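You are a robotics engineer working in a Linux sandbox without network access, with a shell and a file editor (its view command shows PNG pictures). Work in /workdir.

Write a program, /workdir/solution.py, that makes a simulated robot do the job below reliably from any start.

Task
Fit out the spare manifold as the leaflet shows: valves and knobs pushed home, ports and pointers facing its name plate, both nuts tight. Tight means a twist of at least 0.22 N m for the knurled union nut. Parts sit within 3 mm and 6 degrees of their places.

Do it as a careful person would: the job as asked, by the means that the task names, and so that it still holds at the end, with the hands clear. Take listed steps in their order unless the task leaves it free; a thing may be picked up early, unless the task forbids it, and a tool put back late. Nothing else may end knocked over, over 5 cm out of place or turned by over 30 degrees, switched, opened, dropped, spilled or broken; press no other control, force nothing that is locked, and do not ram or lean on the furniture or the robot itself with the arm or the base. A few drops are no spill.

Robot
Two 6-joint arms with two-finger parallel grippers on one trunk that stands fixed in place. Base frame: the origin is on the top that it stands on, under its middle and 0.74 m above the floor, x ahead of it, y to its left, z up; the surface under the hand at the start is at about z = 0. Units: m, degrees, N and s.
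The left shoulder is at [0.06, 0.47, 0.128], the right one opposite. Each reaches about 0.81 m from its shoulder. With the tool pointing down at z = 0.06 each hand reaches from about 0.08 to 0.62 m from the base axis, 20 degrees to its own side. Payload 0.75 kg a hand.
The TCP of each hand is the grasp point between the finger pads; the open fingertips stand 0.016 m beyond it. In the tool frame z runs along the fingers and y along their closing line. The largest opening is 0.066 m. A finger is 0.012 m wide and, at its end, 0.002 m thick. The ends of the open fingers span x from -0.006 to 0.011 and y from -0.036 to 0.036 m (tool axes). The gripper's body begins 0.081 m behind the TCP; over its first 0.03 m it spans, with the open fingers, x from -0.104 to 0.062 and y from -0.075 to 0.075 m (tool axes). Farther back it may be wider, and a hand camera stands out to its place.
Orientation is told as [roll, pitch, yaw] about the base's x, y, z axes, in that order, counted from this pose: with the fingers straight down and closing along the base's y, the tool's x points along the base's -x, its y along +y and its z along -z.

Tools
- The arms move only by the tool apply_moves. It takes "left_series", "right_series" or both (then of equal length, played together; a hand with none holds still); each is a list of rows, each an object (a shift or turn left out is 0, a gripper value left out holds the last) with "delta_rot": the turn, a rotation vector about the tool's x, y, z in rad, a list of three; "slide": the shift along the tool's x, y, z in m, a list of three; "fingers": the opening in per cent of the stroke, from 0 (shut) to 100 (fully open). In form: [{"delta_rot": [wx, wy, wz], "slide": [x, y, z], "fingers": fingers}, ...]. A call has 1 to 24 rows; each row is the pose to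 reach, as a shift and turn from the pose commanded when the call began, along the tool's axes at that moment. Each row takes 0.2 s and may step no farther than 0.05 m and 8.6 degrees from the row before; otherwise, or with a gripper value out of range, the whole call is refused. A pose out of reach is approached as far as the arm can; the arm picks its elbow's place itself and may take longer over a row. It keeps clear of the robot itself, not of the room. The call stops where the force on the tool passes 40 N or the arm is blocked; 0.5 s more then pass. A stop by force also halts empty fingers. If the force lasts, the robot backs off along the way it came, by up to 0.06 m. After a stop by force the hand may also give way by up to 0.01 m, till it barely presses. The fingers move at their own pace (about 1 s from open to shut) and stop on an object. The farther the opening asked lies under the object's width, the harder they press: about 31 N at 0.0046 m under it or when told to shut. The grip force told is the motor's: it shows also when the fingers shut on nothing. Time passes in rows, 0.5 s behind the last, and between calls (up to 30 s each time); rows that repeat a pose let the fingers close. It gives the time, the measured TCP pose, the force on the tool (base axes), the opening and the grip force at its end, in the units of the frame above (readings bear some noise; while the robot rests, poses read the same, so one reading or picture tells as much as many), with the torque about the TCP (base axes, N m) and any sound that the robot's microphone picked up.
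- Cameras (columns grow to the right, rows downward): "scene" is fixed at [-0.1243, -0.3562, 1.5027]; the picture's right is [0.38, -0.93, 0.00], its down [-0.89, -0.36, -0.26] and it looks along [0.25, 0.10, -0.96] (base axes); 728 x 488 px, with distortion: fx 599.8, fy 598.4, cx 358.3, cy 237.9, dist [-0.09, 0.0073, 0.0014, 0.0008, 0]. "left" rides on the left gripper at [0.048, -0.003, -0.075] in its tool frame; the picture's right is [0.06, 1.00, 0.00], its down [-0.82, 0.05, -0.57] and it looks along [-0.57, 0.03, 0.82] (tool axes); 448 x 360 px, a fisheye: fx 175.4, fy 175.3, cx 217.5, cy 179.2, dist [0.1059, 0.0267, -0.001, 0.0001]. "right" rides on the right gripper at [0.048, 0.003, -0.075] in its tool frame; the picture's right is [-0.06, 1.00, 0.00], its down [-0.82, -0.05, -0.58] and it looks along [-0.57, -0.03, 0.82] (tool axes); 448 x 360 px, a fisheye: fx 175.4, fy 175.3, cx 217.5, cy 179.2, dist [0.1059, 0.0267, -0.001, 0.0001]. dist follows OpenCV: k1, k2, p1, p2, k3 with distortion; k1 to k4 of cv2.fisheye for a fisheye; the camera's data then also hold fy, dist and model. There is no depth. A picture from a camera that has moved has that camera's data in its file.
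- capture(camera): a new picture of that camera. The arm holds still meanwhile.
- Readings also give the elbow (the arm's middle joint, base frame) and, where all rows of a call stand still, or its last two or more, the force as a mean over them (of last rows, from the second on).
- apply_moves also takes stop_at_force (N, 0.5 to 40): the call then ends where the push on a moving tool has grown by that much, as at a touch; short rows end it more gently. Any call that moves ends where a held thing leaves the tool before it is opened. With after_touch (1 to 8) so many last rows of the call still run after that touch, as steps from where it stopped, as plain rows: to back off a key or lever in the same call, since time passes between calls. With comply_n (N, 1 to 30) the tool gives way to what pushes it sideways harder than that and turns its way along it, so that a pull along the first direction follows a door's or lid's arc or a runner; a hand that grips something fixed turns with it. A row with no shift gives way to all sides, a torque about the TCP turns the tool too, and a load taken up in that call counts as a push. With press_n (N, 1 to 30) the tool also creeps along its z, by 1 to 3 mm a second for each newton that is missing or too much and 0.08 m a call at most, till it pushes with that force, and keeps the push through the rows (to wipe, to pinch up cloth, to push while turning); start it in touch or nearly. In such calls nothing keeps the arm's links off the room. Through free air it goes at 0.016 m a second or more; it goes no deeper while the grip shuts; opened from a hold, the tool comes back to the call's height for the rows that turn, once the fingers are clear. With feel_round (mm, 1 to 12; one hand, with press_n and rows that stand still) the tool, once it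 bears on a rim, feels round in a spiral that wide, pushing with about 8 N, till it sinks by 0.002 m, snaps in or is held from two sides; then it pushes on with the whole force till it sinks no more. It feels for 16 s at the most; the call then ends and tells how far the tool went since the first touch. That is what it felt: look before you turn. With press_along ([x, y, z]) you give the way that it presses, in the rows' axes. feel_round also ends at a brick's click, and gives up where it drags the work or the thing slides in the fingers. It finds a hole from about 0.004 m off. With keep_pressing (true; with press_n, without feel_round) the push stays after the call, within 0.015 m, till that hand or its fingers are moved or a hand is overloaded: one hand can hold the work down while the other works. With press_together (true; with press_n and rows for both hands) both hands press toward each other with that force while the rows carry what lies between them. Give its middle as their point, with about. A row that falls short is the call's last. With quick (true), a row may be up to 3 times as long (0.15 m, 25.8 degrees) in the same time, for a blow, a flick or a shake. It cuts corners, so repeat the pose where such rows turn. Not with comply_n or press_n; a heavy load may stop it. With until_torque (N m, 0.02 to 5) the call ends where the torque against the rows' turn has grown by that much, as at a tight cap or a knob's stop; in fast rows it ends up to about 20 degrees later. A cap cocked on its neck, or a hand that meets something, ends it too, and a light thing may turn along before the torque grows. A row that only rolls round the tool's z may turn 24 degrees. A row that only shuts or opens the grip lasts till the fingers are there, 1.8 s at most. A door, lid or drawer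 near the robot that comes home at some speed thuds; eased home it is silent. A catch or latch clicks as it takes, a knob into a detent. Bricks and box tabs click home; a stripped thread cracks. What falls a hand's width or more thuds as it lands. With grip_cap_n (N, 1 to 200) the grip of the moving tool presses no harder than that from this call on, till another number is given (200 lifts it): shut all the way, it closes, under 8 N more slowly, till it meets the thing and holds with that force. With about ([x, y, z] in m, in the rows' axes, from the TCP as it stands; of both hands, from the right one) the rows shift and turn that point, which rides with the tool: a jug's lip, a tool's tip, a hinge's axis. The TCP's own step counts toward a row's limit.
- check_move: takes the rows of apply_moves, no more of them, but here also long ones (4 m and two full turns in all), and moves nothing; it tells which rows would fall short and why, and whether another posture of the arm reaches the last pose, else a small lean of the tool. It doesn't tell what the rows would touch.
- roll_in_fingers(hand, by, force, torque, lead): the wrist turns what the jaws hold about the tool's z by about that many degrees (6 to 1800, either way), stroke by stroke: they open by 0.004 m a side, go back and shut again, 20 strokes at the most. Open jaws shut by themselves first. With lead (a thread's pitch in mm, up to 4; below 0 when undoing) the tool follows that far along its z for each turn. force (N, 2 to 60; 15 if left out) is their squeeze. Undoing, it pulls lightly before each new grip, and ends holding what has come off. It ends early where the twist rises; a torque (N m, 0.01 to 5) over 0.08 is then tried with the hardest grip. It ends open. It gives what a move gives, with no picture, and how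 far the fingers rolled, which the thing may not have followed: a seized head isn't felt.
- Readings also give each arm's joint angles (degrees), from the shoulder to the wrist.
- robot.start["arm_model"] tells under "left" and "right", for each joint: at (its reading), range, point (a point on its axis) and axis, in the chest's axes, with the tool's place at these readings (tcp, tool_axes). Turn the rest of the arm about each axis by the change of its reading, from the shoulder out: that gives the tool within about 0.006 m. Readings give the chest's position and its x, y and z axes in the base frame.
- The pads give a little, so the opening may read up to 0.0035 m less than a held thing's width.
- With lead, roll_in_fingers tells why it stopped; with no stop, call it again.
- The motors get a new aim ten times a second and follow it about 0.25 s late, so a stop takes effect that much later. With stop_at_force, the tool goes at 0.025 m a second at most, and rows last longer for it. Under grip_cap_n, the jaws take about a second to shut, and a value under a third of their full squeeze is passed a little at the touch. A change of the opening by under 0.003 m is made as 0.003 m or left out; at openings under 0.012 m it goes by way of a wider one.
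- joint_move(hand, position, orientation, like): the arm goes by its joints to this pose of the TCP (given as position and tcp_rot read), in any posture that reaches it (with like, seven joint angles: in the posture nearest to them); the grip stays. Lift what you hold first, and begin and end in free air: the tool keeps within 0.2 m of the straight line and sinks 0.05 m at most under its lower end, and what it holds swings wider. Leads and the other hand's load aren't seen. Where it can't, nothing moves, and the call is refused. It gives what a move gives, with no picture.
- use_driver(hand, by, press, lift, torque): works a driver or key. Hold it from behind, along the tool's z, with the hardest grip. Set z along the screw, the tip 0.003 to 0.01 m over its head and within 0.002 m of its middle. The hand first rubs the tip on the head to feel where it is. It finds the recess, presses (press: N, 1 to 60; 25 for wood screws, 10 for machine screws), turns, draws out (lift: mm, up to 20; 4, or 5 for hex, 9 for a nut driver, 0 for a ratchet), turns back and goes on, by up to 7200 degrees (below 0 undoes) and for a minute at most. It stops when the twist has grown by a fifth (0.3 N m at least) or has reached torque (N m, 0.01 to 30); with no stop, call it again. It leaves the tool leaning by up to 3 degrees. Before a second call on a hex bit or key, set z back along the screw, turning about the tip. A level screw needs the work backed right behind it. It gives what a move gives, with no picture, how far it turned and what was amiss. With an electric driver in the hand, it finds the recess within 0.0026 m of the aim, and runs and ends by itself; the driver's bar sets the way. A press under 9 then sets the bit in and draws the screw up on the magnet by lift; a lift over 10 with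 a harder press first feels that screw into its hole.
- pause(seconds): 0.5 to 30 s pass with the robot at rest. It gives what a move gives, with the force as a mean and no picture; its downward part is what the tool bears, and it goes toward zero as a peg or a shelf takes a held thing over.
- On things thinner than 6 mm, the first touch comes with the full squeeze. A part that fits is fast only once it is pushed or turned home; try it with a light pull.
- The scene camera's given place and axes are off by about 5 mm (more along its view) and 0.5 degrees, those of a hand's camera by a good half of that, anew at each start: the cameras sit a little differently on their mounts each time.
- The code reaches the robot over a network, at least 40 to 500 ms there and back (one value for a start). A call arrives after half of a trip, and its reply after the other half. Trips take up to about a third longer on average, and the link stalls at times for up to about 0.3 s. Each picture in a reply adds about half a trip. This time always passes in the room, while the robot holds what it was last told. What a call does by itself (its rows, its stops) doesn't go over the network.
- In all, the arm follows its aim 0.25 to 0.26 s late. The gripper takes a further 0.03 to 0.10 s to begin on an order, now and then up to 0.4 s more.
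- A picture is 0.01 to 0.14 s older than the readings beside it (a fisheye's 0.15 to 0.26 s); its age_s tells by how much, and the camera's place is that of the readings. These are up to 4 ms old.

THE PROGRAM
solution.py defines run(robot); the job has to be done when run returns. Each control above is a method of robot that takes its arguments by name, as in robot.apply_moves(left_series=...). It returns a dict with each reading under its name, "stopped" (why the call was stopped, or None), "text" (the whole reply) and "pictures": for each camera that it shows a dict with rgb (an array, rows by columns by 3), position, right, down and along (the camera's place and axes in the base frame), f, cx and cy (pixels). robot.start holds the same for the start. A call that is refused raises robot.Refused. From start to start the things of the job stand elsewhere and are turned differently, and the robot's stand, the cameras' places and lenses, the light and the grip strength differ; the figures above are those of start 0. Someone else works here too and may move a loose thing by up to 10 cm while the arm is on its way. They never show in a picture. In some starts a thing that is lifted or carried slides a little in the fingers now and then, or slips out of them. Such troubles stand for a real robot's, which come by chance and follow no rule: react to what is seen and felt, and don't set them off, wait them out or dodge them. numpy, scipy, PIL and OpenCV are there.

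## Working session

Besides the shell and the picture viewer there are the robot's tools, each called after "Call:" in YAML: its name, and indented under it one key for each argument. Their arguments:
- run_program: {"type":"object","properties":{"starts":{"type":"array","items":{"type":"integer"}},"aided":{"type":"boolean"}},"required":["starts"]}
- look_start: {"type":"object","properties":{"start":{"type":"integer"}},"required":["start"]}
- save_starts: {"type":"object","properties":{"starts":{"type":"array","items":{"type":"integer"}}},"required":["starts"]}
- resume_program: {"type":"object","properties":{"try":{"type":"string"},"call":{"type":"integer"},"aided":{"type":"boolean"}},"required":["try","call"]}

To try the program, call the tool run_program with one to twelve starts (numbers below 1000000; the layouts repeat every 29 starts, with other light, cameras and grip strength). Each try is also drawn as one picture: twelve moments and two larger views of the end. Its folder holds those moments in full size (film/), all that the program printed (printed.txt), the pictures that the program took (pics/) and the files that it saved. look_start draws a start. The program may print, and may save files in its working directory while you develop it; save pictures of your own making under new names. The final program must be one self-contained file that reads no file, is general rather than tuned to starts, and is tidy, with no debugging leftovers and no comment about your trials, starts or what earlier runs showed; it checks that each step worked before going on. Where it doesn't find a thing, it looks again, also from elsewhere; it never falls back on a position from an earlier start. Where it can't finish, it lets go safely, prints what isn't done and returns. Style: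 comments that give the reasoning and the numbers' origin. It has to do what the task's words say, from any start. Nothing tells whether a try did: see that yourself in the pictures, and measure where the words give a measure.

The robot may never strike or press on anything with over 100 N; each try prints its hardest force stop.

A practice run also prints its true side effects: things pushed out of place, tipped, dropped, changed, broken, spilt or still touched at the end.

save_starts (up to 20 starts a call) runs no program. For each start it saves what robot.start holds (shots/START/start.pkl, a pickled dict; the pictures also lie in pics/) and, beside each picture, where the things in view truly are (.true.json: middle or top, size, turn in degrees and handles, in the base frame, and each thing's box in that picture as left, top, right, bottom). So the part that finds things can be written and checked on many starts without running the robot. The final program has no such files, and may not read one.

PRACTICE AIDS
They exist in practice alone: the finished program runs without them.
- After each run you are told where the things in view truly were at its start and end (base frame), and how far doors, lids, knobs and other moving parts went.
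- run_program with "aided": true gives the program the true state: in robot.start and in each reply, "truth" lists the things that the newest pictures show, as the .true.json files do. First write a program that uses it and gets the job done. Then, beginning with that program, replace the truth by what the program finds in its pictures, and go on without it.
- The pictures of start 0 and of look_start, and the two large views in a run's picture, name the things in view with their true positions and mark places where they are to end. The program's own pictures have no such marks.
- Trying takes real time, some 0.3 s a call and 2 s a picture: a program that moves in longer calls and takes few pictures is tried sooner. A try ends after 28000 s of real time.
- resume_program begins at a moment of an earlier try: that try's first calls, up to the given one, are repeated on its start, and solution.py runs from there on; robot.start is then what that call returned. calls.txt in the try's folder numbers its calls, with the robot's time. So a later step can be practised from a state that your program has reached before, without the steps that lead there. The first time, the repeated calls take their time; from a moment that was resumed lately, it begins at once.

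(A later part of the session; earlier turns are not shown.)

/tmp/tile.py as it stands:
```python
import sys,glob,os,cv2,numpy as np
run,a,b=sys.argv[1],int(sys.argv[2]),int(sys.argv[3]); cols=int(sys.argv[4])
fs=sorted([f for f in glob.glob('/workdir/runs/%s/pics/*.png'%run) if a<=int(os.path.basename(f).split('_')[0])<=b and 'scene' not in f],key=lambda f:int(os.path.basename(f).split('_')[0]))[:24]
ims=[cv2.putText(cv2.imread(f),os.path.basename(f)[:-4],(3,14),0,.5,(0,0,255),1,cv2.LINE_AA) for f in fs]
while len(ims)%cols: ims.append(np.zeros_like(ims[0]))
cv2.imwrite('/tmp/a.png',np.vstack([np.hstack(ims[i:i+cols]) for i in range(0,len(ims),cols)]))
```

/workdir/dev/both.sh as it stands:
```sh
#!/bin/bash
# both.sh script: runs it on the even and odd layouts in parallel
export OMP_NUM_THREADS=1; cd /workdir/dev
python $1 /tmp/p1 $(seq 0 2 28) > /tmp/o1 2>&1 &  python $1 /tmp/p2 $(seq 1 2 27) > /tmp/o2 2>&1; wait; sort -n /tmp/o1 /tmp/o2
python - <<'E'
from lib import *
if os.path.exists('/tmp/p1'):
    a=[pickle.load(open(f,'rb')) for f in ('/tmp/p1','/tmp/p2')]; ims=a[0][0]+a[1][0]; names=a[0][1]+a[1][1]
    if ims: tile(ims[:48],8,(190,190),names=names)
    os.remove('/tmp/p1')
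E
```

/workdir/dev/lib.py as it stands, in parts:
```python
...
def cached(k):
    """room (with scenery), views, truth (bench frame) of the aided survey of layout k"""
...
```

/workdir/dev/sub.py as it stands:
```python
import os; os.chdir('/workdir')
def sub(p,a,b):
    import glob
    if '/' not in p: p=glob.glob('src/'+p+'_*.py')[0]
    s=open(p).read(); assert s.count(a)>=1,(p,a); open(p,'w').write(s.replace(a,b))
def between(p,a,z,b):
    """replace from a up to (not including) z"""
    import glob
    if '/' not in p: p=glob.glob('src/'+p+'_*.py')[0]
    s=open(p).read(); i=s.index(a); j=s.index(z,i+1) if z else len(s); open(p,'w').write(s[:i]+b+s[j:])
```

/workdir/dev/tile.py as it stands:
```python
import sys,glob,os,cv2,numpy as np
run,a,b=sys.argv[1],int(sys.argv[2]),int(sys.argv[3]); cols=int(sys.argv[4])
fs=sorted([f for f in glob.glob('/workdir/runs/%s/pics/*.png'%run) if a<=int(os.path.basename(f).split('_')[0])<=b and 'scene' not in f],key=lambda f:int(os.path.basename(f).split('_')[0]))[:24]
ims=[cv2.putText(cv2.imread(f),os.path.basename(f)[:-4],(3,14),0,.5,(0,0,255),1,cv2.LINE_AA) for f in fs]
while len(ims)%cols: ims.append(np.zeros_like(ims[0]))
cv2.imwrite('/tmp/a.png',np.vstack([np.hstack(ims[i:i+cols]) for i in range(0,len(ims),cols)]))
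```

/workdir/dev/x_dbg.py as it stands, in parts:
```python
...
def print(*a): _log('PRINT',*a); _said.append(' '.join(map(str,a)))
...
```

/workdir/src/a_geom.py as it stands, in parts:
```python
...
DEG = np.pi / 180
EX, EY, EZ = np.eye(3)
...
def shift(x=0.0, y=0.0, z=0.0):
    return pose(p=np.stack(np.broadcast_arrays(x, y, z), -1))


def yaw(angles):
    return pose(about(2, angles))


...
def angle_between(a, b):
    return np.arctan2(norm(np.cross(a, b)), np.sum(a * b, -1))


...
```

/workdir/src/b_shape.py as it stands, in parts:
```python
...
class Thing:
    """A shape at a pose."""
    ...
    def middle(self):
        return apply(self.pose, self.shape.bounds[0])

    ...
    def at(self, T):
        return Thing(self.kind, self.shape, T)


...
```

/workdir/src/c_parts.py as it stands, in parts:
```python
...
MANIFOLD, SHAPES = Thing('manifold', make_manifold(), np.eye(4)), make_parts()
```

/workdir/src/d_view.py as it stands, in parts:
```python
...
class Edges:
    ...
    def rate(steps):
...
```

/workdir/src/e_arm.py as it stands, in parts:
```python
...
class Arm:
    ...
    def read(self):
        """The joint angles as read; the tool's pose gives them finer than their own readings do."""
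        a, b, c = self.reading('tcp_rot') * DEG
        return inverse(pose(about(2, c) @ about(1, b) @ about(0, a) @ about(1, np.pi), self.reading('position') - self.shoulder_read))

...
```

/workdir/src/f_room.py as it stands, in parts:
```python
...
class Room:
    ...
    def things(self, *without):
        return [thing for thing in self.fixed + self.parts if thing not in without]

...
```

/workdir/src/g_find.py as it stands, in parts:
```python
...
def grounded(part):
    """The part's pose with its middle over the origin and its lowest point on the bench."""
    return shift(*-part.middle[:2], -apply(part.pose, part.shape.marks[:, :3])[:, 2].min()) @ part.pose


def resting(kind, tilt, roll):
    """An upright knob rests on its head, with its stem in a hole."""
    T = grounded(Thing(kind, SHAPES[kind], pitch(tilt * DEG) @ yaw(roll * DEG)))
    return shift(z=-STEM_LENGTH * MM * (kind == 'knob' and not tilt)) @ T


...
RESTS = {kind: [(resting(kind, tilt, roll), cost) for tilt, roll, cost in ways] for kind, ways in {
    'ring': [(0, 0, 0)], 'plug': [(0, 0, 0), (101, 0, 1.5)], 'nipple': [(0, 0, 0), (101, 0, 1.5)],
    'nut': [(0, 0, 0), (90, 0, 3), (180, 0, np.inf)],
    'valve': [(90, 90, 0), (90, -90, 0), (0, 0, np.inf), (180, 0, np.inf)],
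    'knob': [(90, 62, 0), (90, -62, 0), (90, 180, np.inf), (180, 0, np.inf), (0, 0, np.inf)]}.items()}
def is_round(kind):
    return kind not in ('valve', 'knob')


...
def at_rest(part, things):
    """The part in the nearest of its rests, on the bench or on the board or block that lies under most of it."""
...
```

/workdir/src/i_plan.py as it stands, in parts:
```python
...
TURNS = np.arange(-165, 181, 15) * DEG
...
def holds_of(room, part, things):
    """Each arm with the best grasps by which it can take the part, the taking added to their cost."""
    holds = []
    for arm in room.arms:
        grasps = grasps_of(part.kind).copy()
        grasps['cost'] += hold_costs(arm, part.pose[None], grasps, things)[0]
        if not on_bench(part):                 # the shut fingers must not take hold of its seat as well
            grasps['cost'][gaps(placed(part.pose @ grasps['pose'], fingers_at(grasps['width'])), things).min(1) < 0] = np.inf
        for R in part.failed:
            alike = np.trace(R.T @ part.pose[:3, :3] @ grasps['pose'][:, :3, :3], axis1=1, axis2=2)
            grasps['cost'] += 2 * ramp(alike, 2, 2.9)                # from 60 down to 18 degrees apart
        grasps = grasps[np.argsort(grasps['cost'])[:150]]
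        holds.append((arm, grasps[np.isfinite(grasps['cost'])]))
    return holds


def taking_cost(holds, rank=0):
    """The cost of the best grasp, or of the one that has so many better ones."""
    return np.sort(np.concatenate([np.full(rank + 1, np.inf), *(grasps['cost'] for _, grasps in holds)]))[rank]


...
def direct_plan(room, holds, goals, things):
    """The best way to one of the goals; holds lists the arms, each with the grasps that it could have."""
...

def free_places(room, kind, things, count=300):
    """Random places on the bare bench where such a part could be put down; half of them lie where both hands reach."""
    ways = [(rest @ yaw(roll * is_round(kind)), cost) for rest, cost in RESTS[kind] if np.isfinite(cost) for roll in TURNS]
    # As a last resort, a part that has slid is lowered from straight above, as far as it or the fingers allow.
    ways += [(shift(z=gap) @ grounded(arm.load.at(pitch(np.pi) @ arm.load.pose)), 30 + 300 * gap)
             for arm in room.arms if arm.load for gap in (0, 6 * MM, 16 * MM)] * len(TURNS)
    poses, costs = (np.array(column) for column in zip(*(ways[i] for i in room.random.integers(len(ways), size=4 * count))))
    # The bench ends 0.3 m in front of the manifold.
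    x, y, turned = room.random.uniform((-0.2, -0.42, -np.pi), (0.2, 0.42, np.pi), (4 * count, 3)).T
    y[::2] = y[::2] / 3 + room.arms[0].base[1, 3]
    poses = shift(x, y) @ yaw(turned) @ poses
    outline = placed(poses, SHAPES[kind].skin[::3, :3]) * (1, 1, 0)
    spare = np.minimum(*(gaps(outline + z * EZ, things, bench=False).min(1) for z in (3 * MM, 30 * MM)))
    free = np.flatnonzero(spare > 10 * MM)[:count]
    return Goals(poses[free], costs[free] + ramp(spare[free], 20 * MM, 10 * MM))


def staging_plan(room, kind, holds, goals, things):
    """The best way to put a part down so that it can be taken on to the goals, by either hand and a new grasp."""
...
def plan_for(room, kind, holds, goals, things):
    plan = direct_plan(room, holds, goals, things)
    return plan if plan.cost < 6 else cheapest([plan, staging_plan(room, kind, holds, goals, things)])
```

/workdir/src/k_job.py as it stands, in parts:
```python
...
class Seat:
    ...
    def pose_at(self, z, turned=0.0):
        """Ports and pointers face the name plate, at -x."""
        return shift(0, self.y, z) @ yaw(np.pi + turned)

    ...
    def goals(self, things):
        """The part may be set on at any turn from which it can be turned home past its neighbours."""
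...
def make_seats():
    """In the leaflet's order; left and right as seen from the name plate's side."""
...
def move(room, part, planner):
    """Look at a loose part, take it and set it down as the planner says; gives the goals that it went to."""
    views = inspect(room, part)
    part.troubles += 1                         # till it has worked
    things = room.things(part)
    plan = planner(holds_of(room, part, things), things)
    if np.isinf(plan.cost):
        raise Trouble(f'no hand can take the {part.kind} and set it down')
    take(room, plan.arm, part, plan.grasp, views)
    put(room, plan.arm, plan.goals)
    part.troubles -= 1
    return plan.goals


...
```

Call:
run_program:
  starts: [406,126,407,408,409,410,411]

```text
start 406: the program ran to its end; ended at 1490 s after 862 calls; force stops 0; side effects: none; picture: runs/042_start406/film.png
truly, at the start (base frame, m): centring ring middle [0.174, 0.233, 0.006], turned -80.0 degrees; hose nipple middle [0.201, -0.023, 0.01], turned -122.0 degrees; centring ring middle [0.275, 0.083, 0.007], turned 16.0 degrees; blanking plug middle [0.085, 0.103, 0.02], turned -26.0 degrees; manifold y valve middle [0.069, -0.17, 0.015], turned 123.0 degrees; cream stem knob middle [0.124, 0.162, 0.012], turned -118.0 degrees; manifold y valve middle [0.204, -0.577, 0.015], turned -45.0 degrees; cream stem knob middle [0.389, 0.33, 0.012], turned 123.0 degrees; manifold y valve middle [0.207, -0.201, 0.018], turned 165.0 degrees; cream stem knob middle [0.507, 0.038, 0.012], turned 167.0 degrees; manifold y valve middle [0.362, -0.586, 0.015], turned -92.0 degrees; cream stem knob middle [0.172, -0.099, 0.012], turned 115.0 degrees; knurled union nut middle [0.338, -0.183, 0.016], turned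 8.0 degrees; knurled union nut middle [0.44, -0.037, 0.013], turned 34.0 degrees; fittings board middle [0.335, 0.17, 0.015], turned -90.0 degrees; leaflet middle [0.603, -0.224, 0.133], turned -88.0 degrees
truly, at the end (base frame, m): hose nipple middle [0.28, 0.041, 0.114], turned -54.0 degrees; blanking plug middle [0.28, -0.282, 0.114], turned -147.0 degrees; manifold y valve middle [0.261, -0.024, 0.105], turned -91.0 degrees; cream stem knob middle [0.274, -0.088, 0.143], turned -91.0 degrees; manifold y valve middle [0.261, -0.216, 0.105], turned -91.0 degrees; cream stem knob middle [0.274, -0.024, 0.143], turned -91.0 degrees; manifold y valve middle [0.261, -0.087, 0.105], turned -93.0 degrees; cream stem knob middle [0.274, -0.216, 0.143], turned -90.0 degrees; manifold y valve middle [0.261, -0.152, 0.105], turned -91.0 degrees; cream stem knob middle [0.274, -0.152, 0.143], turned -91.0 degrees; knurled union nut middle [0.28, -0.282, 0.092], turned -17.0 degrees; knurled union nut middle [0.28, 0.042, 0.092], turned 37.0 degrees; black thumb nut middle [0.285, 0.494, 0.124], turned -90.0 degrees; black thumb nut middle [0.285, 0.406, 0.124], turned -90.0 degrees; red clamp bar middle [0.285, 0.45, 0.109], turned -90.0 degrees; clear trap hood middle [0.285, 0.45, 0.068], turned -90.0 degrees
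right union nut: a nut was not where it had been seen
knob 4: the fingers met something
The manifold is fitted out.

start 126: the program ran to its end; ended at 1744 s after 944 calls; force stops 0; side effects: none; picture: runs/042_start126/film.png
truly, at the start (base frame, m): centring ring middle [0.109, 0.197, 0.006], turned -89.0 degrees; hose nipple middle [0.385, -0.003, 0.02], turned 96.0 degrees; centring ring middle [0.374, -0.06, 0.006], turned 146.0 degrees; blanking plug middle [0.429, 0.06, 0.02], turned 113.0 degrees; manifold y valve middle [0.152, -0.341, 0.015], turned 147.0 degrees; cream stem knob middle [0.102, 0.244, 0.012], turned -74.0 degrees; manifold y valve middle [0.466, -0.213, 0.015], turned 102.0 degrees; cream stem knob middle [0.357, 0.077, 0.012], turned 12.0 degrees; manifold y valve middle [0.45, -0.316, 0.021], turned -99.0 degrees; cream stem knob middle [0.257, 0.309, 0.018], turned 49.0 degrees; manifold y valve middle [0.356, -0.256, 0.019], turned 84.0 degrees; cream stem knob middle [0.406, 0.423, 0.012], turned -54.0 degrees; knurled union nut middle [0.437, 0.138, 0.013], turned -131.0 degrees; knurled union nut middle [0.235, 0.211, 0.018], turned 85.0 degrees; fittings board middle [0.343, 0.268, 0.015], turned -96.0 degrees; black thumb nut middle [0.285, 0.506, 0.124], turned -90.0 degrees
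truly, at the end (base frame, m): hose nipple middle [0.28, 0.143, 0.114], turned 114.0 degrees; blanking plug middle [0.281, -0.182, 0.114], turned 93.0 degrees; manifold y valve middle [0.261, -0.116, 0.105], turned -90.0 degrees; cream stem knob middle [0.274, -0.117, 0.143], turned -89.0 degrees; manifold y valve middle [0.261, 0.012, 0.105], turned -90.0 degrees; cream stem knob middle [0.273, -0.052, 0.143], turned -89.0 degrees; manifold y valve middle [0.261, 0.077, 0.105], turned -92.0 degrees; cream stem knob middle [0.274, 0.012, 0.143], turned -90.0 degrees; manifold y valve middle [0.261, -0.053, 0.105], turned -89.0 degrees; cream stem knob middle [0.274, 0.076, 0.143], turned -90.0 degrees; knurled union nut middle [0.28, -0.182, 0.092], turned -84.0 degrees; knurled union nut middle [0.28, 0.142, 0.092], turned 113.0 degrees; black thumb nut middle [0.285, 0.506, 0.124], turned -90.0 degrees; red clamp bar middle [0.285, 0.55, 0.109], turned -90.0 degrees; black thumb nut middle [0.285, 0.594, 0.124], turned -90.0 degrees; clear trap hood middle [0.285, 0.55, 0.068], turned -90.0 degrees
The manifold is fitted out.

start 407: the program ran to its end; ended at 1634 s after 849 calls; force stops 0; side effects: none; picture: runs/042_start407/film.png
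truly, at the start (base frame, m): centring ring middle [0.446, 0.125, 0.006], turned -123.0 degrees; hose nipple middle [0.441, 0.386, 0.02], turned -38.0 degrees; centring ring middle [0.064, 0.143, 0.006], turned 67.0 degrees; blanking plug middle [0.432, 0.041, 0.02], turned -124.0 degrees; manifold y valve middle [0.389, -0.082, 0.015], turned 146.0 degrees; cream stem knob middle [0.205, 0.059, 0.012], turned 136.0 degrees; manifold y valve middle [0.354, -0.39, 0.021], turned 106.0 degrees; cream stem knob middle [0.229, 0.202, 0.013], turned 89.0 degrees; manifold y valve middle [0.226, -0.063, 0.018], turned 167.0 degrees; cream stem knob middle [0.303, 0.257, 0.019], turned -29.0 degrees; manifold y valve middle [0.339, -0.248, 0.021], turned 0.0 degrees; cream stem knob middle [0.192, 0.314, 0.012], turned 177.0 degrees; knurled union nut middle [0.081, 0.287, 0.013], turned 98.0 degrees; knurled union nut middle [0.376, 0.112, 0.013], turned 132.0 degrees; leaflet middle [0.594, -0.064, 0.133], turned -87.0 degrees; fittings board middle [0.335, 0.27, 0.015], turned -90.0 degrees
truly, at the end (base frame, m): hose nipple middle [0.28, 0.142, 0.114], turned -13.0 degrees; blanking plug middle [0.28, -0.181, 0.114], turned -126.0 degrees; manifold y valve middle [0.261, 0.012, 0.105], turned -90.0 degrees; cream stem knob middle [0.274, 0.076, 0.143], turned -90.0 degrees; manifold y valve middle [0.261, -0.052, 0.105], turned -90.0 degrees; cream stem knob middle [0.274, -0.053, 0.143], turned -87.0 degrees; manifold y valve middle [0.261, -0.116, 0.105], turned -90.0 degrees; cream stem knob middle [0.274, 0.012, 0.143], turned -90.0 degrees; manifold y valve middle [0.261, 0.075, 0.105], turned -88.0 degrees; cream stem knob middle [0.274, -0.116, 0.143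], turned -91.0 degrees; knurled union nut middle [0.28, 0.142, 0.092], turned -37.0 degrees; knurled union nut middle [0.28, -0.182, 0.092], turned -167.0 degrees; black thumb nut middle [0.285, 0.506, 0.124], turned -90.0 degrees; red clamp bar middle [0.285, 0.55, 0.109], turned -90.0 degrees; black thumb nut middle [0.285, 0.594, 0.124], turned -90.0 degrees; clear trap hood middle [0.285, 0.55, 0.068], turned -90.0 degrees
left centring ring: a plug was not where it had been seen
The manifold is fitted out.

start 408: the program ran to its end; ended at 1320 s after 799 calls; force stops 0; side effects: none; picture: runs/042_start408/film.png
truly, at the start (base frame, m): centring ring middle [0.155, 0.042, 0.006], turned -135.0 degrees; hose nipple middle [0.373, 0.006, 0.02], turned -116.0 degrees; centring ring middle [0.261, 0.165, 0.012], turned 131.0 degrees; blanking plug middle [0.203, -0.032, 0.02], turned 79.0 degrees; manifold y valve middle [0.37, -0.557, 0.015], turned 155.0 degrees; cream stem knob middle [0.484, 0.048, 0.012], turned -39.0 degrees; manifold y valve middle [0.253, -0.521, 0.016], turned -109.0 degrees; cream stem knob middle [0.355, -0.149, 0.015], turned 73.0 degrees; manifold y valve middle [0.451, -0.175, 0.015], turned 139.0 degrees; cream stem knob middle [0.38, -0.066, 0.012], turned -73.0 degrees; manifold y valve middle [0.433, -0.41, 0.018], turned 11.0 degrees; cream stem knob middle [0.13, -0.163, 0.013], turned -113.0 degrees; knurled union nut middle [0.4, 0.29, 0.013], turned 142.0 degrees; knurled union nut middle [0.128, -0.043, 0.013], turned 88.0 degrees; fittings board middle [0.346, 0.167, 0.015], turned -90.0 degrees; new cartridge middle [0.275, 0.3, 0.028], turned -90.0 degrees
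truly, at the end (base frame, m): hose nipple middle [0.28, 0.042, 0.114], turned -102.0 degrees; blanking plug middle [0.28, -0.282, 0.114], turned -176.0 degrees; manifold y valve middle [0.261, -0.152, 0.105], turned -90.0 degrees; cream stem knob middle [0.274, -0.024, 0.143], turned -90.0 degrees; manifold y valve middle [0.261, -0.216, 0.105], turned -90.0 degrees; cream stem knob middle [0.274, -0.216, 0.143], turned -91.0 degrees; manifold y valve middle [0.261, -0.024, 0.105], turned -91.0 degrees; cream stem knob middle [0.274, -0.152, 0.143], turned -90.0 degrees; manifold y valve middle [0.261, -0.088, 0.105], turned -91.0 degrees; cream stem knob middle [0.274, -0.088, 0.143], turned -89.0 degrees; knurled union nut middle [0.28, 0.042, 0.092], turned 123.0 degrees; knurled union nut middle [0.28, -0.282, 0.092], turned -47.0 degrees; black thumb nut middle [0.285, 0.494, 0.124], turned -90.0 degrees; black thumb nut middle [0.285, 0.406, 0.124], turned -90.0 degrees; red clamp bar middle [0.285, 0.45, 0.109], turned -90.0 degrees; clear trap hood middle [0.285, 0.45, 0.068], turned -90.0 degrees
right centring ring: a ring was not where it had been seen
right union nut: a nut slipped out of the fingers
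The manifold is fitted out.

start 409: the program ran to its end; ended at 1559 s after 843 calls; force stops 0; side effects: none; picture: runs/042_start409/film.png
truly, at the start (base frame, m): centring ring middle [0.402, 0.186, 0.006], turned 111.0 degrees; hose nipple middle [0.456, -0.064, 0.02], turned -111.0 degrees; blanking plug middle [0.078, 0.091, 0.02], turned -159.0 degrees; manifold y valve middle [0.477, -0.388, 0.015], turned 64.0 degrees; cream stem knob middle [0.412, -0.078, 0.012], turned 6.0 degrees; manifold y valve middle [0.148, -0.225, 0.015], turned 108.0 degrees; cream stem knob middle [0.18, -0.033, 0.012], turned 53.0 degrees; manifold y valve middle [0.156, -0.596, 0.015], turned -74.0 degrees; cream stem knob middle [0.223, 0.087, 0.018], turned 170.0 degrees; manifold y valve middle [0.394, -0.259, 0.015], turned 91.0 degrees; cream stem knob middle [0.306, 0.091, 0.018], turned -134.0 degrees; knurled union nut middle [0.387, -0.012, 0.016], turned -95.0 degrees; knurled union nut middle [0.437, -0.178, 0.013], turned -52.0 degrees; fittings board middle [0.335, 0.07, 0.015], turned -90.0 degrees; black thumb nut middle [0.285, 0.306, 0.124], turned -90.0 degrees; new cartridge middle [0.275, 0.2, 0.028], turned -90.0 degrees
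truly, at the end (base frame, m): hose nipple middle [0.28, -0.059, 0.114], turned -103.0 degrees; blanking plug middle [0.28, -0.382, 0.114], turned 48.0 degrees; manifold y valve middle [0.261, -0.252, 0.105], turned -90.0 degrees; cream stem knob middle [0.274, -0.124, 0.143], turned -90.0 degrees; manifold y valve middle [0.261, -0.124, 0.105], turned -90.0 degrees; cream stem knob middle [0.274, -0.188, 0.143], turned -91.0 degrees; manifold y valve middle [0.261, -0.316, 0.105], turned -90.0 degrees; cream stem knob middle [0.274, -0.252, 0.143], turned -91.0 degrees; manifold y valve middle [0.261, -0.188, 0.105], turned -90.0 degrees; cream stem knob middle [0.274, -0.316, 0.143], turned -90.0 degrees; knurled union nut middle [0.28, -0.058, 0.092], turned -109.0 degrees; knurled union nut middle [0.28, -0.382, 0.092], turned -124.0 degrees; black thumb nut middle [0.285, 0.394, 0.124], turned -90.0 degrees; red clamp bar middle [0.285, 0.35, 0.109], turned -90.0 degrees; black thumb nut middle [0.285, 0.306, 0.124], turned -90.0 degrees; clear trap hood middle [0.285, 0.35, 0.068], turned -90.0 degrees
valve 2: a valve was not where it had been seen
The manifold is fitted out.

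start 410: the program ran to its end; ended at 1468 s after 850 calls; force stops 0; side effects: none; picture: runs/042_start410/film.png
truly, at the start (base frame, m): centring ring middle [0.383, 0.153, 0.006], turned -52.0 degrees; hose nipple middle [0.579, 0.261, 0.02], turned 98.0 degrees; centring ring middle [0.298, 0.269, 0.012], turned 50.0 degrees; blanking plug middle [0.06, 0.203, 0.02], turned -105.0 degrees; manifold y valve middle [0.207, -0.353, 0.018], turned 169.0 degrees; cream stem knob middle [0.362, 0.397, 0.012], turned 30.0 degrees; manifold y valve middle [0.346, -0.275, 0.021], turned -102.0 degrees; cream stem knob middle [0.366, -0.024, 0.012], turned -94.0 degrees; manifold y valve middle [0.294, -0.464, 0.015], turned 154.0 degrees; cream stem knob middle [0.443, 0.051, 0.012], turned -41.0 degrees; manifold y valve middle [0.205, -0.105, 0.016], turned 174.0 degrees; cream stem knob middle [0.177, 0.146, 0.012], turned -53.0 degrees; knurled union nut middle [0.23, 0.001, 0.017], turned -28.0 degrees; knurled union nut middle [0.449, 0.154, 0.013], turned 41.0 degrees; fittings board middle [0.335, 0.27, 0.015], turned -90.0 degrees; valve board middle [0.341, -0.326, 0.011], turned -85.0 degrees
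truly, at the end (base frame, m): hose nipple middle [0.28, 0.142, 0.114], turned 13.0 degrees; blanking plug middle [0.28, -0.182, 0.114], turned 147.0 degrees; manifold y valve middle [0.261, 0.012, 0.105], turned -90.0 degrees; cream stem knob middle [0.274, 0.076, 0.143], turned -89.0 degrees; manifold y valve middle [0.261, -0.052, 0.105], turned -90.0 degrees; cream stem knob middle [0.366, -0.024, 0.012], turned -94.0 degrees; manifold y valve middle [0.261, 0.076, 0.105], turned -90.0 degrees; cream stem knob middle [0.273, -0.052, 0.143], turned -91.0 degrees; manifold y valve middle [0.167, 0.053, 0.039], turned -21.0 degrees; cream stem knob middle [0.274, 0.012, 0.143], turned -89.0 degrees; knurled union nut middle [0.28, -0.182, 0.092], turned -7.0 degrees; knurled union nut middle [0.28, 0.142, 0.092], turned -165.0 degrees; black thumb nut middle [0.285, 0.506, 0.124], turned -90.0 degrees; red clamp bar middle [0.285, 0.55, 0.109], turned -90.0 degrees; black thumb nut middle [0.285, 0.594, 0.124], turned -90.0 degrees; clear trap hood middle [0.285, 0.55, 0.068], turned -90.0 degrees
right centring ring: a ring was not where it had been seen
valve 2: the valve sits in the fingers so that it cannot be set down there
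valve 4: no hand can take the valve and set it down
valve 4: no hand can take the valve and set it down
valve 4: no hand can take the valve and set it down
valve 4: no hand can take the valve and set it down
valve 4: no hand can take the valve and set it down
valve 4: no hand can take the valve and set it down
valve 4: no hand can take the valve and set it down
valve 4: no hand can take the valve and set it down
valve 4: no hand can take the valve and set it down
valve 4: no hand can take the valve and set it down
valve 4: no hand can take the valve and set it down
valve 4: no hand can take the valve and set it down
valve 4: no hand can take the valve and set it down
valve 4: no hand can take the valve and set it down
valve 4: no hand can take the valve and set it down
valve 4: no hand can take the valve and set it down
Not done: valve 4, knob 4

start 411: the program ran to its end; ended at 1414 s after 828 calls; force stops 0; side effects: none; picture: runs/042_start411/film.png
truly, at the start (base frame, m): centring ring middle [0.346, 0.263, 0.006], turned 149.0 degrees; hose nipple middle [0.462, 0.29, 0.02], turned -161.0 degrees; centring ring middle [0.169, -0.012, 0.006], turned 169.0 degrees; blanking plug middle [0.42, -0.006, 0.02], turned 177.0 degrees; manifold y valve middle [0.368, -0.212, 0.015], turned -100.0 degrees; cream stem knob middle [0.178, 0.11, 0.012], turned -22.0 degrees; manifold y valve middle [0.462, -0.28, 0.015], turned 164.0 degrees; cream stem knob middle [0.349, -0.1, 0.012], turned -27.0 degrees; manifold y valve middle [0.41, -0.404, 0.019], turned 146.0 degrees; cream stem knob middle [0.485, 0.174, 0.012], turned 135.0 degrees; manifold y valve middle [0.201, -0.261, 0.016], turned 161.0 degrees; cream stem knob middle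 [0.229, 0.064, 0.016], turned -172.0 degrees; knurled union nut middle [0.335, -0.021, 0.016], turned 118.0 degrees; knurled union nut middle [0.169, -0.069, 0.013], turned 110.0 degrees; fittings board middle [0.335, 0.17, 0.015], turned -90.0 degrees; new cartridge middle [0.275, 0.3, 0.028], turned -90.0 degrees
truly, at the end (base frame, m): hose nipple middle [0.281, 0.042, 0.114], turned 19.0 degrees; blanking plug middle [0.28, -0.282, 0.114], turned 156.0 degrees; manifold y valve middle [0.261, -0.151, 0.105], turned -92.0 degrees; cream stem knob middle [0.274, -0.023, 0.143], turned -90.0 degrees; manifold y valve middle [0.261, -0.024, 0.105], turned -90.0 degrees; cream stem knob middle [0.274, -0.151, 0.143], turned -91.0 degrees; manifold y valve middle [0.261, -0.088, 0.105], turned -90.0 degrees; cream stem knob middle [0.274, -0.216, 0.143], turned -92.0 degrees; manifold y valve middle [0.261, -0.216, 0.105], turned -91.0 degrees; cream stem knob middle [0.274, -0.088, 0.143], turned -88.0 degrees; knurled union nut middle [0.28, 0.042, 0.092], turned -166.0 degrees; knurled union nut middle [0.28, -0.282, 0.092], turned 35.0 degrees; black thumb nut middle [0.285, 0.494, 0.124], turned -90.0 degrees; black thumb nut middle [0.285, 0.406, 0.124], turned -90.0 degrees; red clamp bar middle [0.285, 0.45, 0.109], turned -90.0 degrees; clear trap hood middle [0.285, 0.45, 0.068], turned -90.0 degrees
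left centring ring: the fingers did not close on the ring as planned
right centring ring: a ring was not where it had been seen
The manifold is fitted out.
```

```bash
cd /workdir; ls runs/042_start410/pics/*.png | xargs -n1 basename | sort -n | awk -F_ '$1>500 && $1<800' | tr '\n' ' ' | sed 's/.png//g; s/_left/L/g; s/_right/R/g'; python - <<'E'
import cv2
im=cv2.imread('/workdir/runs/042_start410/film.png'); cv2.imwrite('/tmp/a.png',im[400:1000])
E
```

```text
508R 512R 515L 524L 526L 528L 537L 541L 544R 546R 552R 557R 561R 570R 574R 576R 584R 586R 588R 595R 598R 601R 604R 607R 611R 613R 618L 620L 622L 624L 626L 628L 630L 633L 636L 638L 640L 642L 644L 646L 648L 650L 652L 654L 656L 658L 660L 663L 665L 667L 669L 671L 673L 677L 679L 687L 691L 695L 701L 704L 706L 713L 715L 717L 726L 729L 732L 734L 739L 742L 744L 753L 755L 757L 764L 766L 768L 776L 779L 781L 784R 791R 796R 799R 
```

View /tmp/a.png

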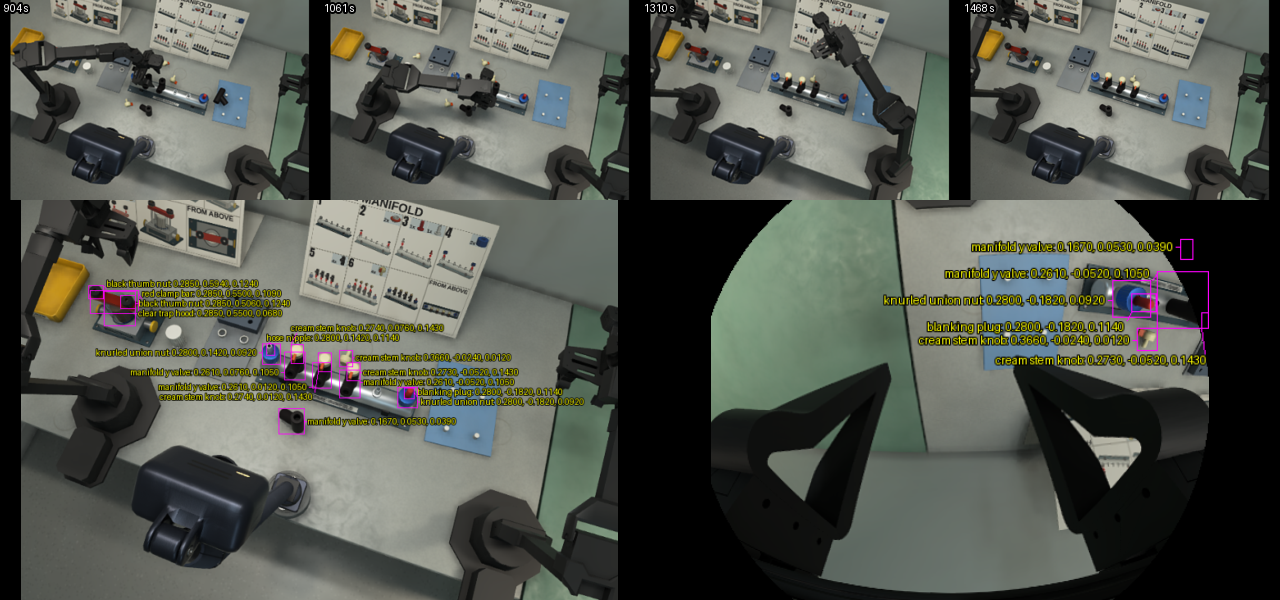

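```bash
cd /workdir; ls runs/042_start410/pics/*.png | xargs -n1 basename | sort -n | awk -F_ '$1>440 && $1<510' | tr '\n' ' ' | sed 's/.png//g; s/_left/L/g; s/_right/R/g'; python dev/tile.py 042_start410 486 530 5; python - <<'E'
import cv2
a=cv2.imread('/tmp/a.png'); a=cv2.resize(a,None,fx=.66,fy=.66,interpolation=cv2.INTER_AREA)
import numpy as np
b=np.hstack([cv2.resize(cv2.imread('/workdir/runs/042_start410/pics/%d_left.png'%n),None,fx=.66,fy=.66) for n in (618,620,622,624,626)])
cv2.imwrite('/tmp/a.png',np.vstack([a[:,:min(a.shape[1],b.shape[1])],b[:,:min(a.shape[1],b.shape[1])]]))
E
```

```text
446L 449L 452L 457R 462R 467R 468R 472R 474R 482R 485R 491R 495R 499R 508R 
```

View /tmp/a.png

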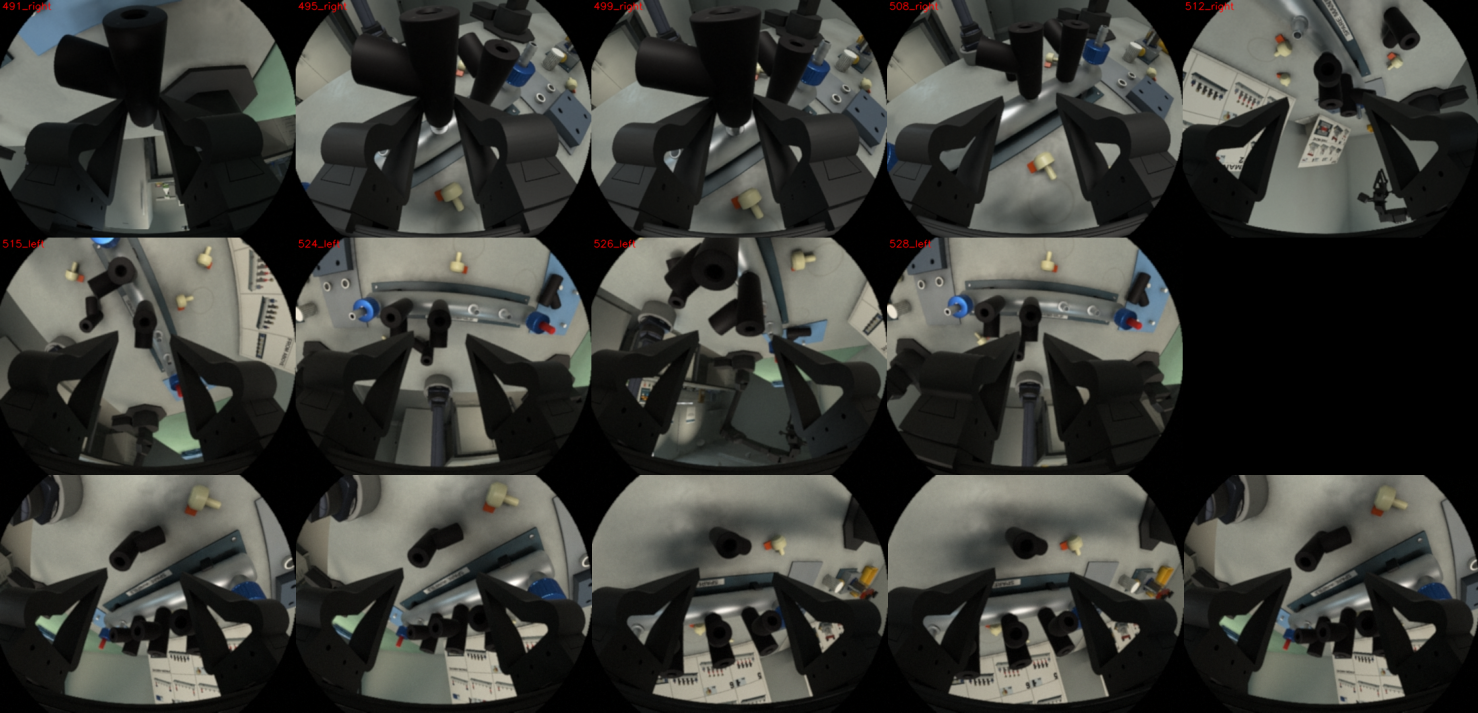

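```bash
cd /workdir; python - <<'E'
import cv2,numpy as np
ims=[cv2.putText(cv2.resize(cv2.imread('/workdir/runs/042_start410/pics/%s.png'%n),None,fx=.66,fy=.66,interpolation=cv2.INTER_AREA),n,(3,14),0,.5,(0,0,255)) for n in '457_right 462_right 467_right 468_right 472_right 474_right 482_right 485_right'.split()]
cv2.imwrite('/tmp/a.png',np.vstack([np.hstack(ims[:4]),np.hstack(ims[4:])]))
E
sed -n 40,200p dev/lib.py | grep -n "^def \|^class "; grep -n "def cached" -A22 dev/lib.py; sed -n 1,62p src/c_parts.py | grep -n -i "valve\|SIDE_PORT"
```

```text
1:class Kin:
21:def truth_of(L,first=False):
28:def man_y(L):
32:def survey_of(path):
34:def layout_path(k): return glob.glob('/workdir/runs/01[567]_start%d'%k)[0]
35:def cached(k):
52:def plan_view(room,extra=(),s=1000):
74:def cached(k):
75-    """room (with scenery), views, truth (bench frame) of the aided survey of layout k"""
76-    f='/workdir/cache/%d.pkl'%k
77-    if not os.path.exists(f):
78-        room,V,L=survey_of(layout_path(k)); find_scenery(room,V); sc=room.fixed[4:]; assert len(sc)==6; tr=truth_of(L); y=man_y(L)
79-        for t in tr: t['at']=np.array(t['centre'])-(.28,y,0)
80-        arms=[(a.base,a.errors,a.sightings,a.mount,0) for a in room.arms]
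81-        vs=[({'rgb':v.rgb,'f':v.focal[0],'fy':v.focal[1],'cx':v.centre[0],'cy':v.centre[1],'dist':v.dist,'model':'fisheye' if v.fisheye else 'x','right':v.pose[:3,0],'down':v.pose[:3,1],'along':v.pose[:3,2],'position':v.pose[:3,3]},v.clear,[(a.shape.cones,a.shape.marks,a.pose) for a in v.arms]) for v in V]
82-        os.makedirs('/workdir/cache',exist_ok=True); pickle.dump((L[0][2],arms,vs,[(s.pose,s.share) for s in sc],tr),open(f,'wb'))
83-    start,arms,vs,sc,tr=pickle.load(open(f,'rb')); room=Room(Kin(start)); V=[]
84-    for a,s in zip(room.arms,arms): a.base,a.errors,a.sightings,a.mount,_=s; a.jump_to(PARKED)
85-    for p,c,A in vs:
86-        v=View(p); v.clear=c; V.append(v)
87-        for cones,marks,T in A: s=Shape(40); s.cones=cones; s.marks=marks; v.arms.append(Thing('arm',s,T))
88-    room.fixed=[MANIFOLD,Thing('mast', Shape(20).lathe([(50, 0), (50, 45), (36, 70), (36, 900)]), room.arms[0].base)]+[a.foot() for a in room.arms]
89-    for (t,_),(T,sh) in zip(make_scenery(),sc): t=t.at(T); t.share=sh; room.fixed.append(t)
90-    return room,V,tr
91-def plan_view(room,extra=(),s=1000):
92-    im=np.full((int(.9*s),int(1.5*s),3),255,np.uint8)
93-    px=lambda P:np.c_[(.75-P[:,1])*s,(.5-P[:,0])*s].astype(int)
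94-    for t in room.things()+list(extra):
95-        col={'valve':(0,0,0),'nut':(255,0,0),'knob':(0,160,200),'ring':(0,0,255),'plug':(0,0,160),'nipple':(0,160,0)}.get(t.kind,(150,150,150))
96-        for u in px(apply(t.pose,t.shape.marks[:,:3])): cv2.circle(im,tuple(map(int,u)),1,col,-1)
8:VALVE_LENGTH, STEM_LENGTH, HEAD_HEIGHT = 78, 21, 17.9
9:SIDE_PORT = shift(z=38 * MM) @ pitch(63.1 * DEG)      # a valve's, in its own axes; it slants up towards +x
32:    valve = Shape(1).lathe([(15, 0), (15, VALVE_LENGTH)], paint=DARK)
33:    valve.lathe([(14, 0), (14, 51.9)], SIDE_PORT[:3, 3] / MM, SIDE_PORT[:3, :3], DARK)
36:    return {'ring': ring, 'plug': plug, 'nipple': nipple, 'nut': nut, 'valve': valve, 'knob': knob}
```

View /tmp/a.png

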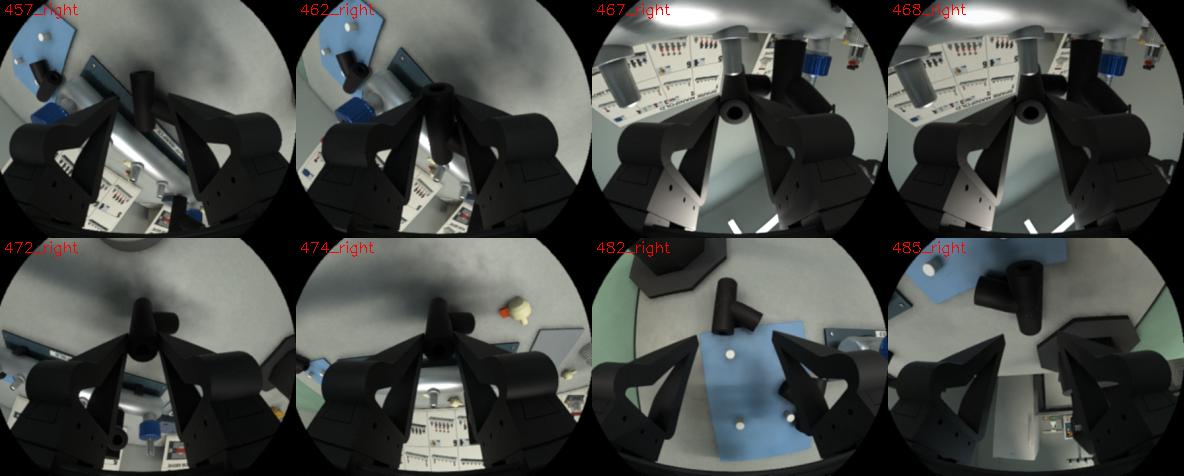

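```bash
cd /workdir/dev; export OMP_NUM_THREADS=1; cat > t88.py <<'E'
"""plans for a valve that stands on end"""
import lib
from lib import *
room,V,tr=cached(4); seats=make_seats()
room.parts=[Thing(s.kind,SHAPES[s.kind],s.pose_at(s.home)) for s in seats[:9]]
kn=RESTS['knob'][0][0]
room.parts+=[Thing('knob',SHAPES['knob'],shift(0.177-.28,0.146+.02)@yaw(1)@kn),Thing('knob',SHAPES['knob'],shift(0.366-.28,-0.024+.02)@kn)]
seat=seats[9]
for tilt in (180,0):
  for h in range(0,360,45):
    p=Thing('valve',SHAPES['valve'],shift(-.113,.073)@yaw(h*DEG)@resting('valve',tilt,0)); things=room.things(); t=time.process_time()
    holds=holds_of(room,p,things); goals=seat.goals(things)
    d=direct_plan(room,holds,goals,things); s=staging_plan(room,'valve',holds,goals,things)
    print(tilt,h,'holds',[len(g) for a,g in holds],'take %.1f direct %.1f staged %.1f'%(taking_cost(holds),d.cost,s.cost),'leans',sorted({int(round(angle_between(x['pose'][:3,2],EZ)/DEG)) for a,g in holds for x in g}),'%.0fs'%(time.process_time()-t),flush=True)
E
python t88.py
```

```text
180 0 holds [150, 127] take 0.4 direct inf staged 12.1 leans [0, 3, 12, 14, 15, 18, 30, 45, 60, 75] 10s
180 45 holds [150, 123] take 0.4 direct inf staged 5.5 leans [0, 3, 12, 15, 18, 30, 31, 45, 60, 75] 13s
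180 90 holds [150, 128] take 0.3 direct inf staged inf leans [0, 14, 15, 30, 31, 45, 60] 4s
180 135 holds [150, 137] take 0.3 direct inf staged inf leans [0, 15, 18, 30, 43, 45, 60] 4s
180 180 holds [150, 139] take 0.3 direct inf staged 6.0 leans [0, 15, 30, 45, 60] 12s
180 225 holds [150, 142] take 0.3 direct inf staged 6.5 leans [0, 14, 15, 30, 45, 60] 10s
180 270 holds [150, 149] take 0.3 direct inf staged inf leans [0, 14, 15, 30, 45, 60] 4s
180 315 holds [150, 150] take 0.4 direct inf staged 7.4 leans [0, 3, 12, 14, 15, 30, 45, 60] 13s
0 0 holds [57, 44] take 0.0 direct 0.9 staged inf leans [105, 120, 123, 135, 141, 149, 150, 162, 165, 168, 180] 2s
0 45 holds [57, 42] take 0.1 direct 1.1 staged 7.7 leans [103, 110, 123, 128, 141, 150, 153, 154, 158, 162, 165, 166, 168, 177, 180] 11s
0 90 holds [108, 43] take 0.8 direct 1.1 staged 9.0 leans [103, 106, 109, 112, 113, 115, 116, 117, 119, 120, 124, 127, 128, 129, 130, 131, 132, 135, 145, 147, 150, 158, 162, 165, 166, 168, 180] 10s
0 135 holds [130, 42] take 0.4 direct 1.1 staged 8.7 leans [102, 104, 105, 106, 109, 112, 115, 116, 117, 119, 120, 124, 127, 130, 131, 132, 135, 140, 141, 145, 147, 149, 150, 154, 158, 162, 165, 166, 168, 177, 180] 13s
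0 180 holds [55, 35] take 0.8 direct 1.1 staged 7.0 leans [103, 109, 115, 116, 119, 123, 129, 135, 137, 140, 150, 154, 158, 162, 165, 166, 168, 177, 180] 11s
0 225 holds [55, 44] take 0.8 direct 1.1 staged 7.7 leans [105, 112, 116, 120, 123, 135, 137, 140, 141, 149, 150, 154, 158, 162, 165, 166, 168, 177, 180] 8s
0 270 holds [91, 37] take 0.6 direct 1.1 staged inf leans [105, 106, 113, 117, 120, 128, 135, 141, 145, 149, 150, 158, 162, 165, 166, 180] 2s
0 315 holds [103, 48] take 0.0 direct 0.9 staged 9.4 leans [105, 108, 110, 120, 123, 135, 138, 149, 150, 153, 162, 165, 166, 168, 180] 8s
```

```bash
cd /workdir/dev; export OMP_NUM_THREADS=1; cat > /tmp/e.py <<'E'
from sub import *
sub('i',"""        grasps = grasps[np.argsort(grasps['cost'])[:150]]
""","""        grasps = grasps[np.argsort(grasps['cost'])[:150 * max(part.troubles, 1)]]      # the choice widens with each trouble
""")
E
python -c "import sys; sys.path.insert(0,'.'); exec(open('/tmp/e.py').read())"; sed -i 's/for tilt in (180,0):/print({k:len(grasps_of(k)) for k in COUNTS})\nfor tilt in (180,):/; s/things=room.things(); t=/p.troubles=5; things=room.things(); t=/' t88.py; python t88.py | cut -c1-120
```

```text
{'valve': 1881, 'nut': 1728, 'knob': 898, 'plug': 1200, 'ring': 1152, 'nipple': 1200}
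180 0 holds [192, 127] take 0.4 direct inf staged 9.7 leans [0, 3, 12, 14, 15, 18, 26, 30, 39, 45, 51, 60, 75] 11s
180 45 holds [222, 123] take 0.4 direct inf staged 5.5 leans [0, 3, 12, 15, 18, 30, 31, 45, 60, 75] 15s
180 90 holds [257, 128] take 0.3 direct inf staged inf leans [0, 14, 15, 30, 31, 45, 60, 75] 5s
180 135 holds [253, 137] take 0.3 direct inf staged inf leans [0, 15, 18, 30, 43, 45, 60, 75] 4s
180 180 holds [224, 139] take 0.3 direct inf staged 6.0 leans [0, 15, 30, 45, 60, 75] 12s
180 225 holds [195, 142] take 0.3 direct inf staged 6.5 leans [0, 14, 15, 30, 39, 43, 45, 60, 75] 10s
180 270 holds [206, 149] take 0.3 direct inf staged inf leans [0, 14, 15, 18, 27, 30, 31, 39, 42, 45, 51, 57, 60, 61, 64
180 315 holds [220, 158] take 0.4 direct inf staged 7.4 leans [0, 3, 12, 14, 15, 18, 27, 30, 39, 42, 45, 57, 60, 75] 14s
```

```bash
cd /workdir/dev; export OMP_NUM_THREADS=1; cat > /tmp/e.py <<'E'
from sub import *
sub('i',"""        grasps = grasps[np.argsort(grasps['cost'])[:150 * max(part.troubles, 1)]]      # the choice widens with each trouble
""","""        grasps = grasps[np.argsort(grasps['cost'])[:150]]
""")
sub('i','''def free_places(room, kind, things, count=300):
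    """Random places on the bare bench where such a part could be put down; half of them lie where both hands reach."""
    ways = [(rest @ yaw(roll * is_round(kind)), cost) for rest, cost in RESTS[kind] if np.isfinite(cost) for roll in TURNS]
''','''def free_places(room, kind, things, rests=None, count=300):
    """Random places on the bare bench where such a part could be put down; half of them lie where both hands reach."""
    ways = [(rest @ yaw(roll * is_round(kind)), cost) for rest, cost in rests or RESTS[kind] if np.isfinite(cost) for roll in TURNS]
''')
sub('k',"""    things = room.things(part)
    plan = planner(holds_of(room, part, things), things)
    if np.isinf(plan.cost):
""","""    things = room.things(part)
    holds = holds_of(room, part, things)
    plan = planner(holds, things)
    if np.isinf(plan.cost):                    # a part on end can be laid down only from some sides: shift and turn it as it stands
        plan = direct_plan(room, holds, free_places(room, part.kind, things, [(grounded(at_rest(part, things)), 0)]), things)
    if np.isinf(plan.cost):
""")
E
python -c "import sys; sys.path.insert(0,'.'); exec(open('/tmp/e.py').read())"; grep -n "free_places(" ../src/*.py | cut -c1-140; cat > t89.py <<'E'
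"""chains of moves from the odd rests"""
import lib
from lib import *
CASES=[('valve',180,0,9),('valve',180,0,7),('knob',180,0,13),('knob',90,180,11),('nut',180,0,5),('nut',90,0,4),('nipple',101,0,2),('plug',101,0,3)]
for k in map(int,sys.argv[2:]):
  room,V,tr=cached(k); seats=make_seats(); room.random=np.random.default_rng(k); out=''
  for kind,tilt,roll,n in [CASES[0],CASES[1+k%7]]:
    room.parts=[Thing(s.kind,SHAPES[s.kind],s.pose_at(s.home)) for s in seats[:n]]; things=room.things(); goals=seats[n].goals(things)
    g=free_places(room,kind,things,[(resting(kind,tilt,roll),0)]); near=np.flatnonzero(abs(g.poses[:,1,3]-room.arms[0].base[1,3])<.35)
    p=Thing(kind,SHAPES[kind],g.poses[near[0]]); out+=' | %s%d %s '%(kind,tilt,np.round(p.middle[:2],2))
    for step in range(6):
        holds=holds_of(room,p,things); plan=plan_for(room,kind,holds,goals,things); tag='s'
        if np.isinf(plan.cost): plan=direct_plan(room,holds,free_places(room,kind,things,[(grounded(at_rest(p,things)),0)]),things); tag='T'
        if np.isinf(plan.cost): out+='X'; break
        if plan.goals is goals: out+='ok'; break
        out+=tag; c=plan.goals.rate(plan.arm,np.array([plan.grasp]),things)[:,0]; p=p.at(plan.goals.poses[c.argmin()])
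  print(k,out,flush=True)
E
cd ..; timeout 570 sh dev/both.sh t89.py
```

```text
../src/i_plan.py:115:def free_places(room, kind, things, rests=None, count=300):
../src/i_plan.py:134:    places = free_places(room, kind, things)
../src/k_job.py:114:        plan = direct_plan(room, holds, free_places(room, part.kind, things, [(grounded(at_rest(part, things)), 0)]), th
../src/k_job.py:297:    move(room, part, lambda holds, things: direct_plan(room, holds, free_places(room, part.kind, things + [ELBOW_ROOM]),
../src/l_run.py:5:            put(room, arm, free_places(room, arm.load.kind, room.things()))
0  | valve180 [-0.2   0.18] sok | valve180 [-0.08  0.12] Tsok
1  | valve180 [-0.11 -0.11] sok | knob180 [0.19 0.16] sok
2  | valve180 [-0.13  0.1 ] sok | knob90 [-0.18  0.06] Tok
3  | valve180 [0.14 0.17] sok | nut180 [0.18 0.1 ] sok
4  | valve180 [-0.17 -0.02] sok | nut90 [-0.08 -0.22] ok
5  | valve180 [0.09 0.1 ] sok | nipple101 [-0.09  0.14] ok
6  | valve180 [0.11 0.05] Tsok | plug101 [-0.08 -0.02] ok
7  | valve180 [0.14 0.07] sok | valve180 [-0.1  -0.03] sok
8  | valve180 [0.2  0.11] sok | knob180 [0.14 0.01] sok
9  | valve180 [0.13 0.  ] Tsok | knob90 [-0.07  0.1 ] Tok
10  | valve180 [-0.1   0.29] sok | nut180 [ 0.09 -0.09] sok
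11  | valve180 [ 0.18 -0.09] sok | nut90 [-0.13  0.06] ok
12  | valve180 [-0.15  0.26] sok | nipple101 [-0.17  0.06] ok
13  | valve180 [0.11 0.09] sok | plug101 [-0.13  0.04] ok
14  | valve180 [ 0.15 -0.18] sok | valve180 [ 0.17 -0.07] sok
15  | valve180 [-0.16  0.  ] sok | knob180 [ 0.16 -0.04] sok
16  | valve180 [0.17 0.11] sok | knob90 [-0.17  0.01] ok
17  | valve180 [ 0.13 -0.01] sok | nut180 [0.1  0.19] sok
18  | valve180 [-0.16 -0.11] sok | nut90 [0.18 0.14] ok
19  | valve180 [ 0.09 -0.04] sok | nipple101 [-0.14 -0.  ] ok
20  | valve180 [0.13 0.06] sok | plug101 [-0.11  0.06] ok
21  | valve180 [-0.11 -0.09] sok | valve180 [-0.14  0.12] sok
22  | valve180 [-0.15 -0.01] sok | knob180 [ 0.1  -0.01] sok
23  | valve180 [0.14 0.08] sok | knob90 [0.08 0.05] ok
24  | valve180 [0.09 0.12] sok | nut180 [0.12 0.05] sok
25  | valve180 [0.13 0.05] sok | nut90 [0.14 0.1 ] ok
26  | valve180 [0.14 0.1 ] sok | nipple101 [-0.12 -0.02] ok
27  | valve180 [-0.11  0.05] sok | plug101 [-0.08  0.14] ok
28  | valve180 [0.19 0.13] sok | valve180 [-0.08 -0.09] sok
```

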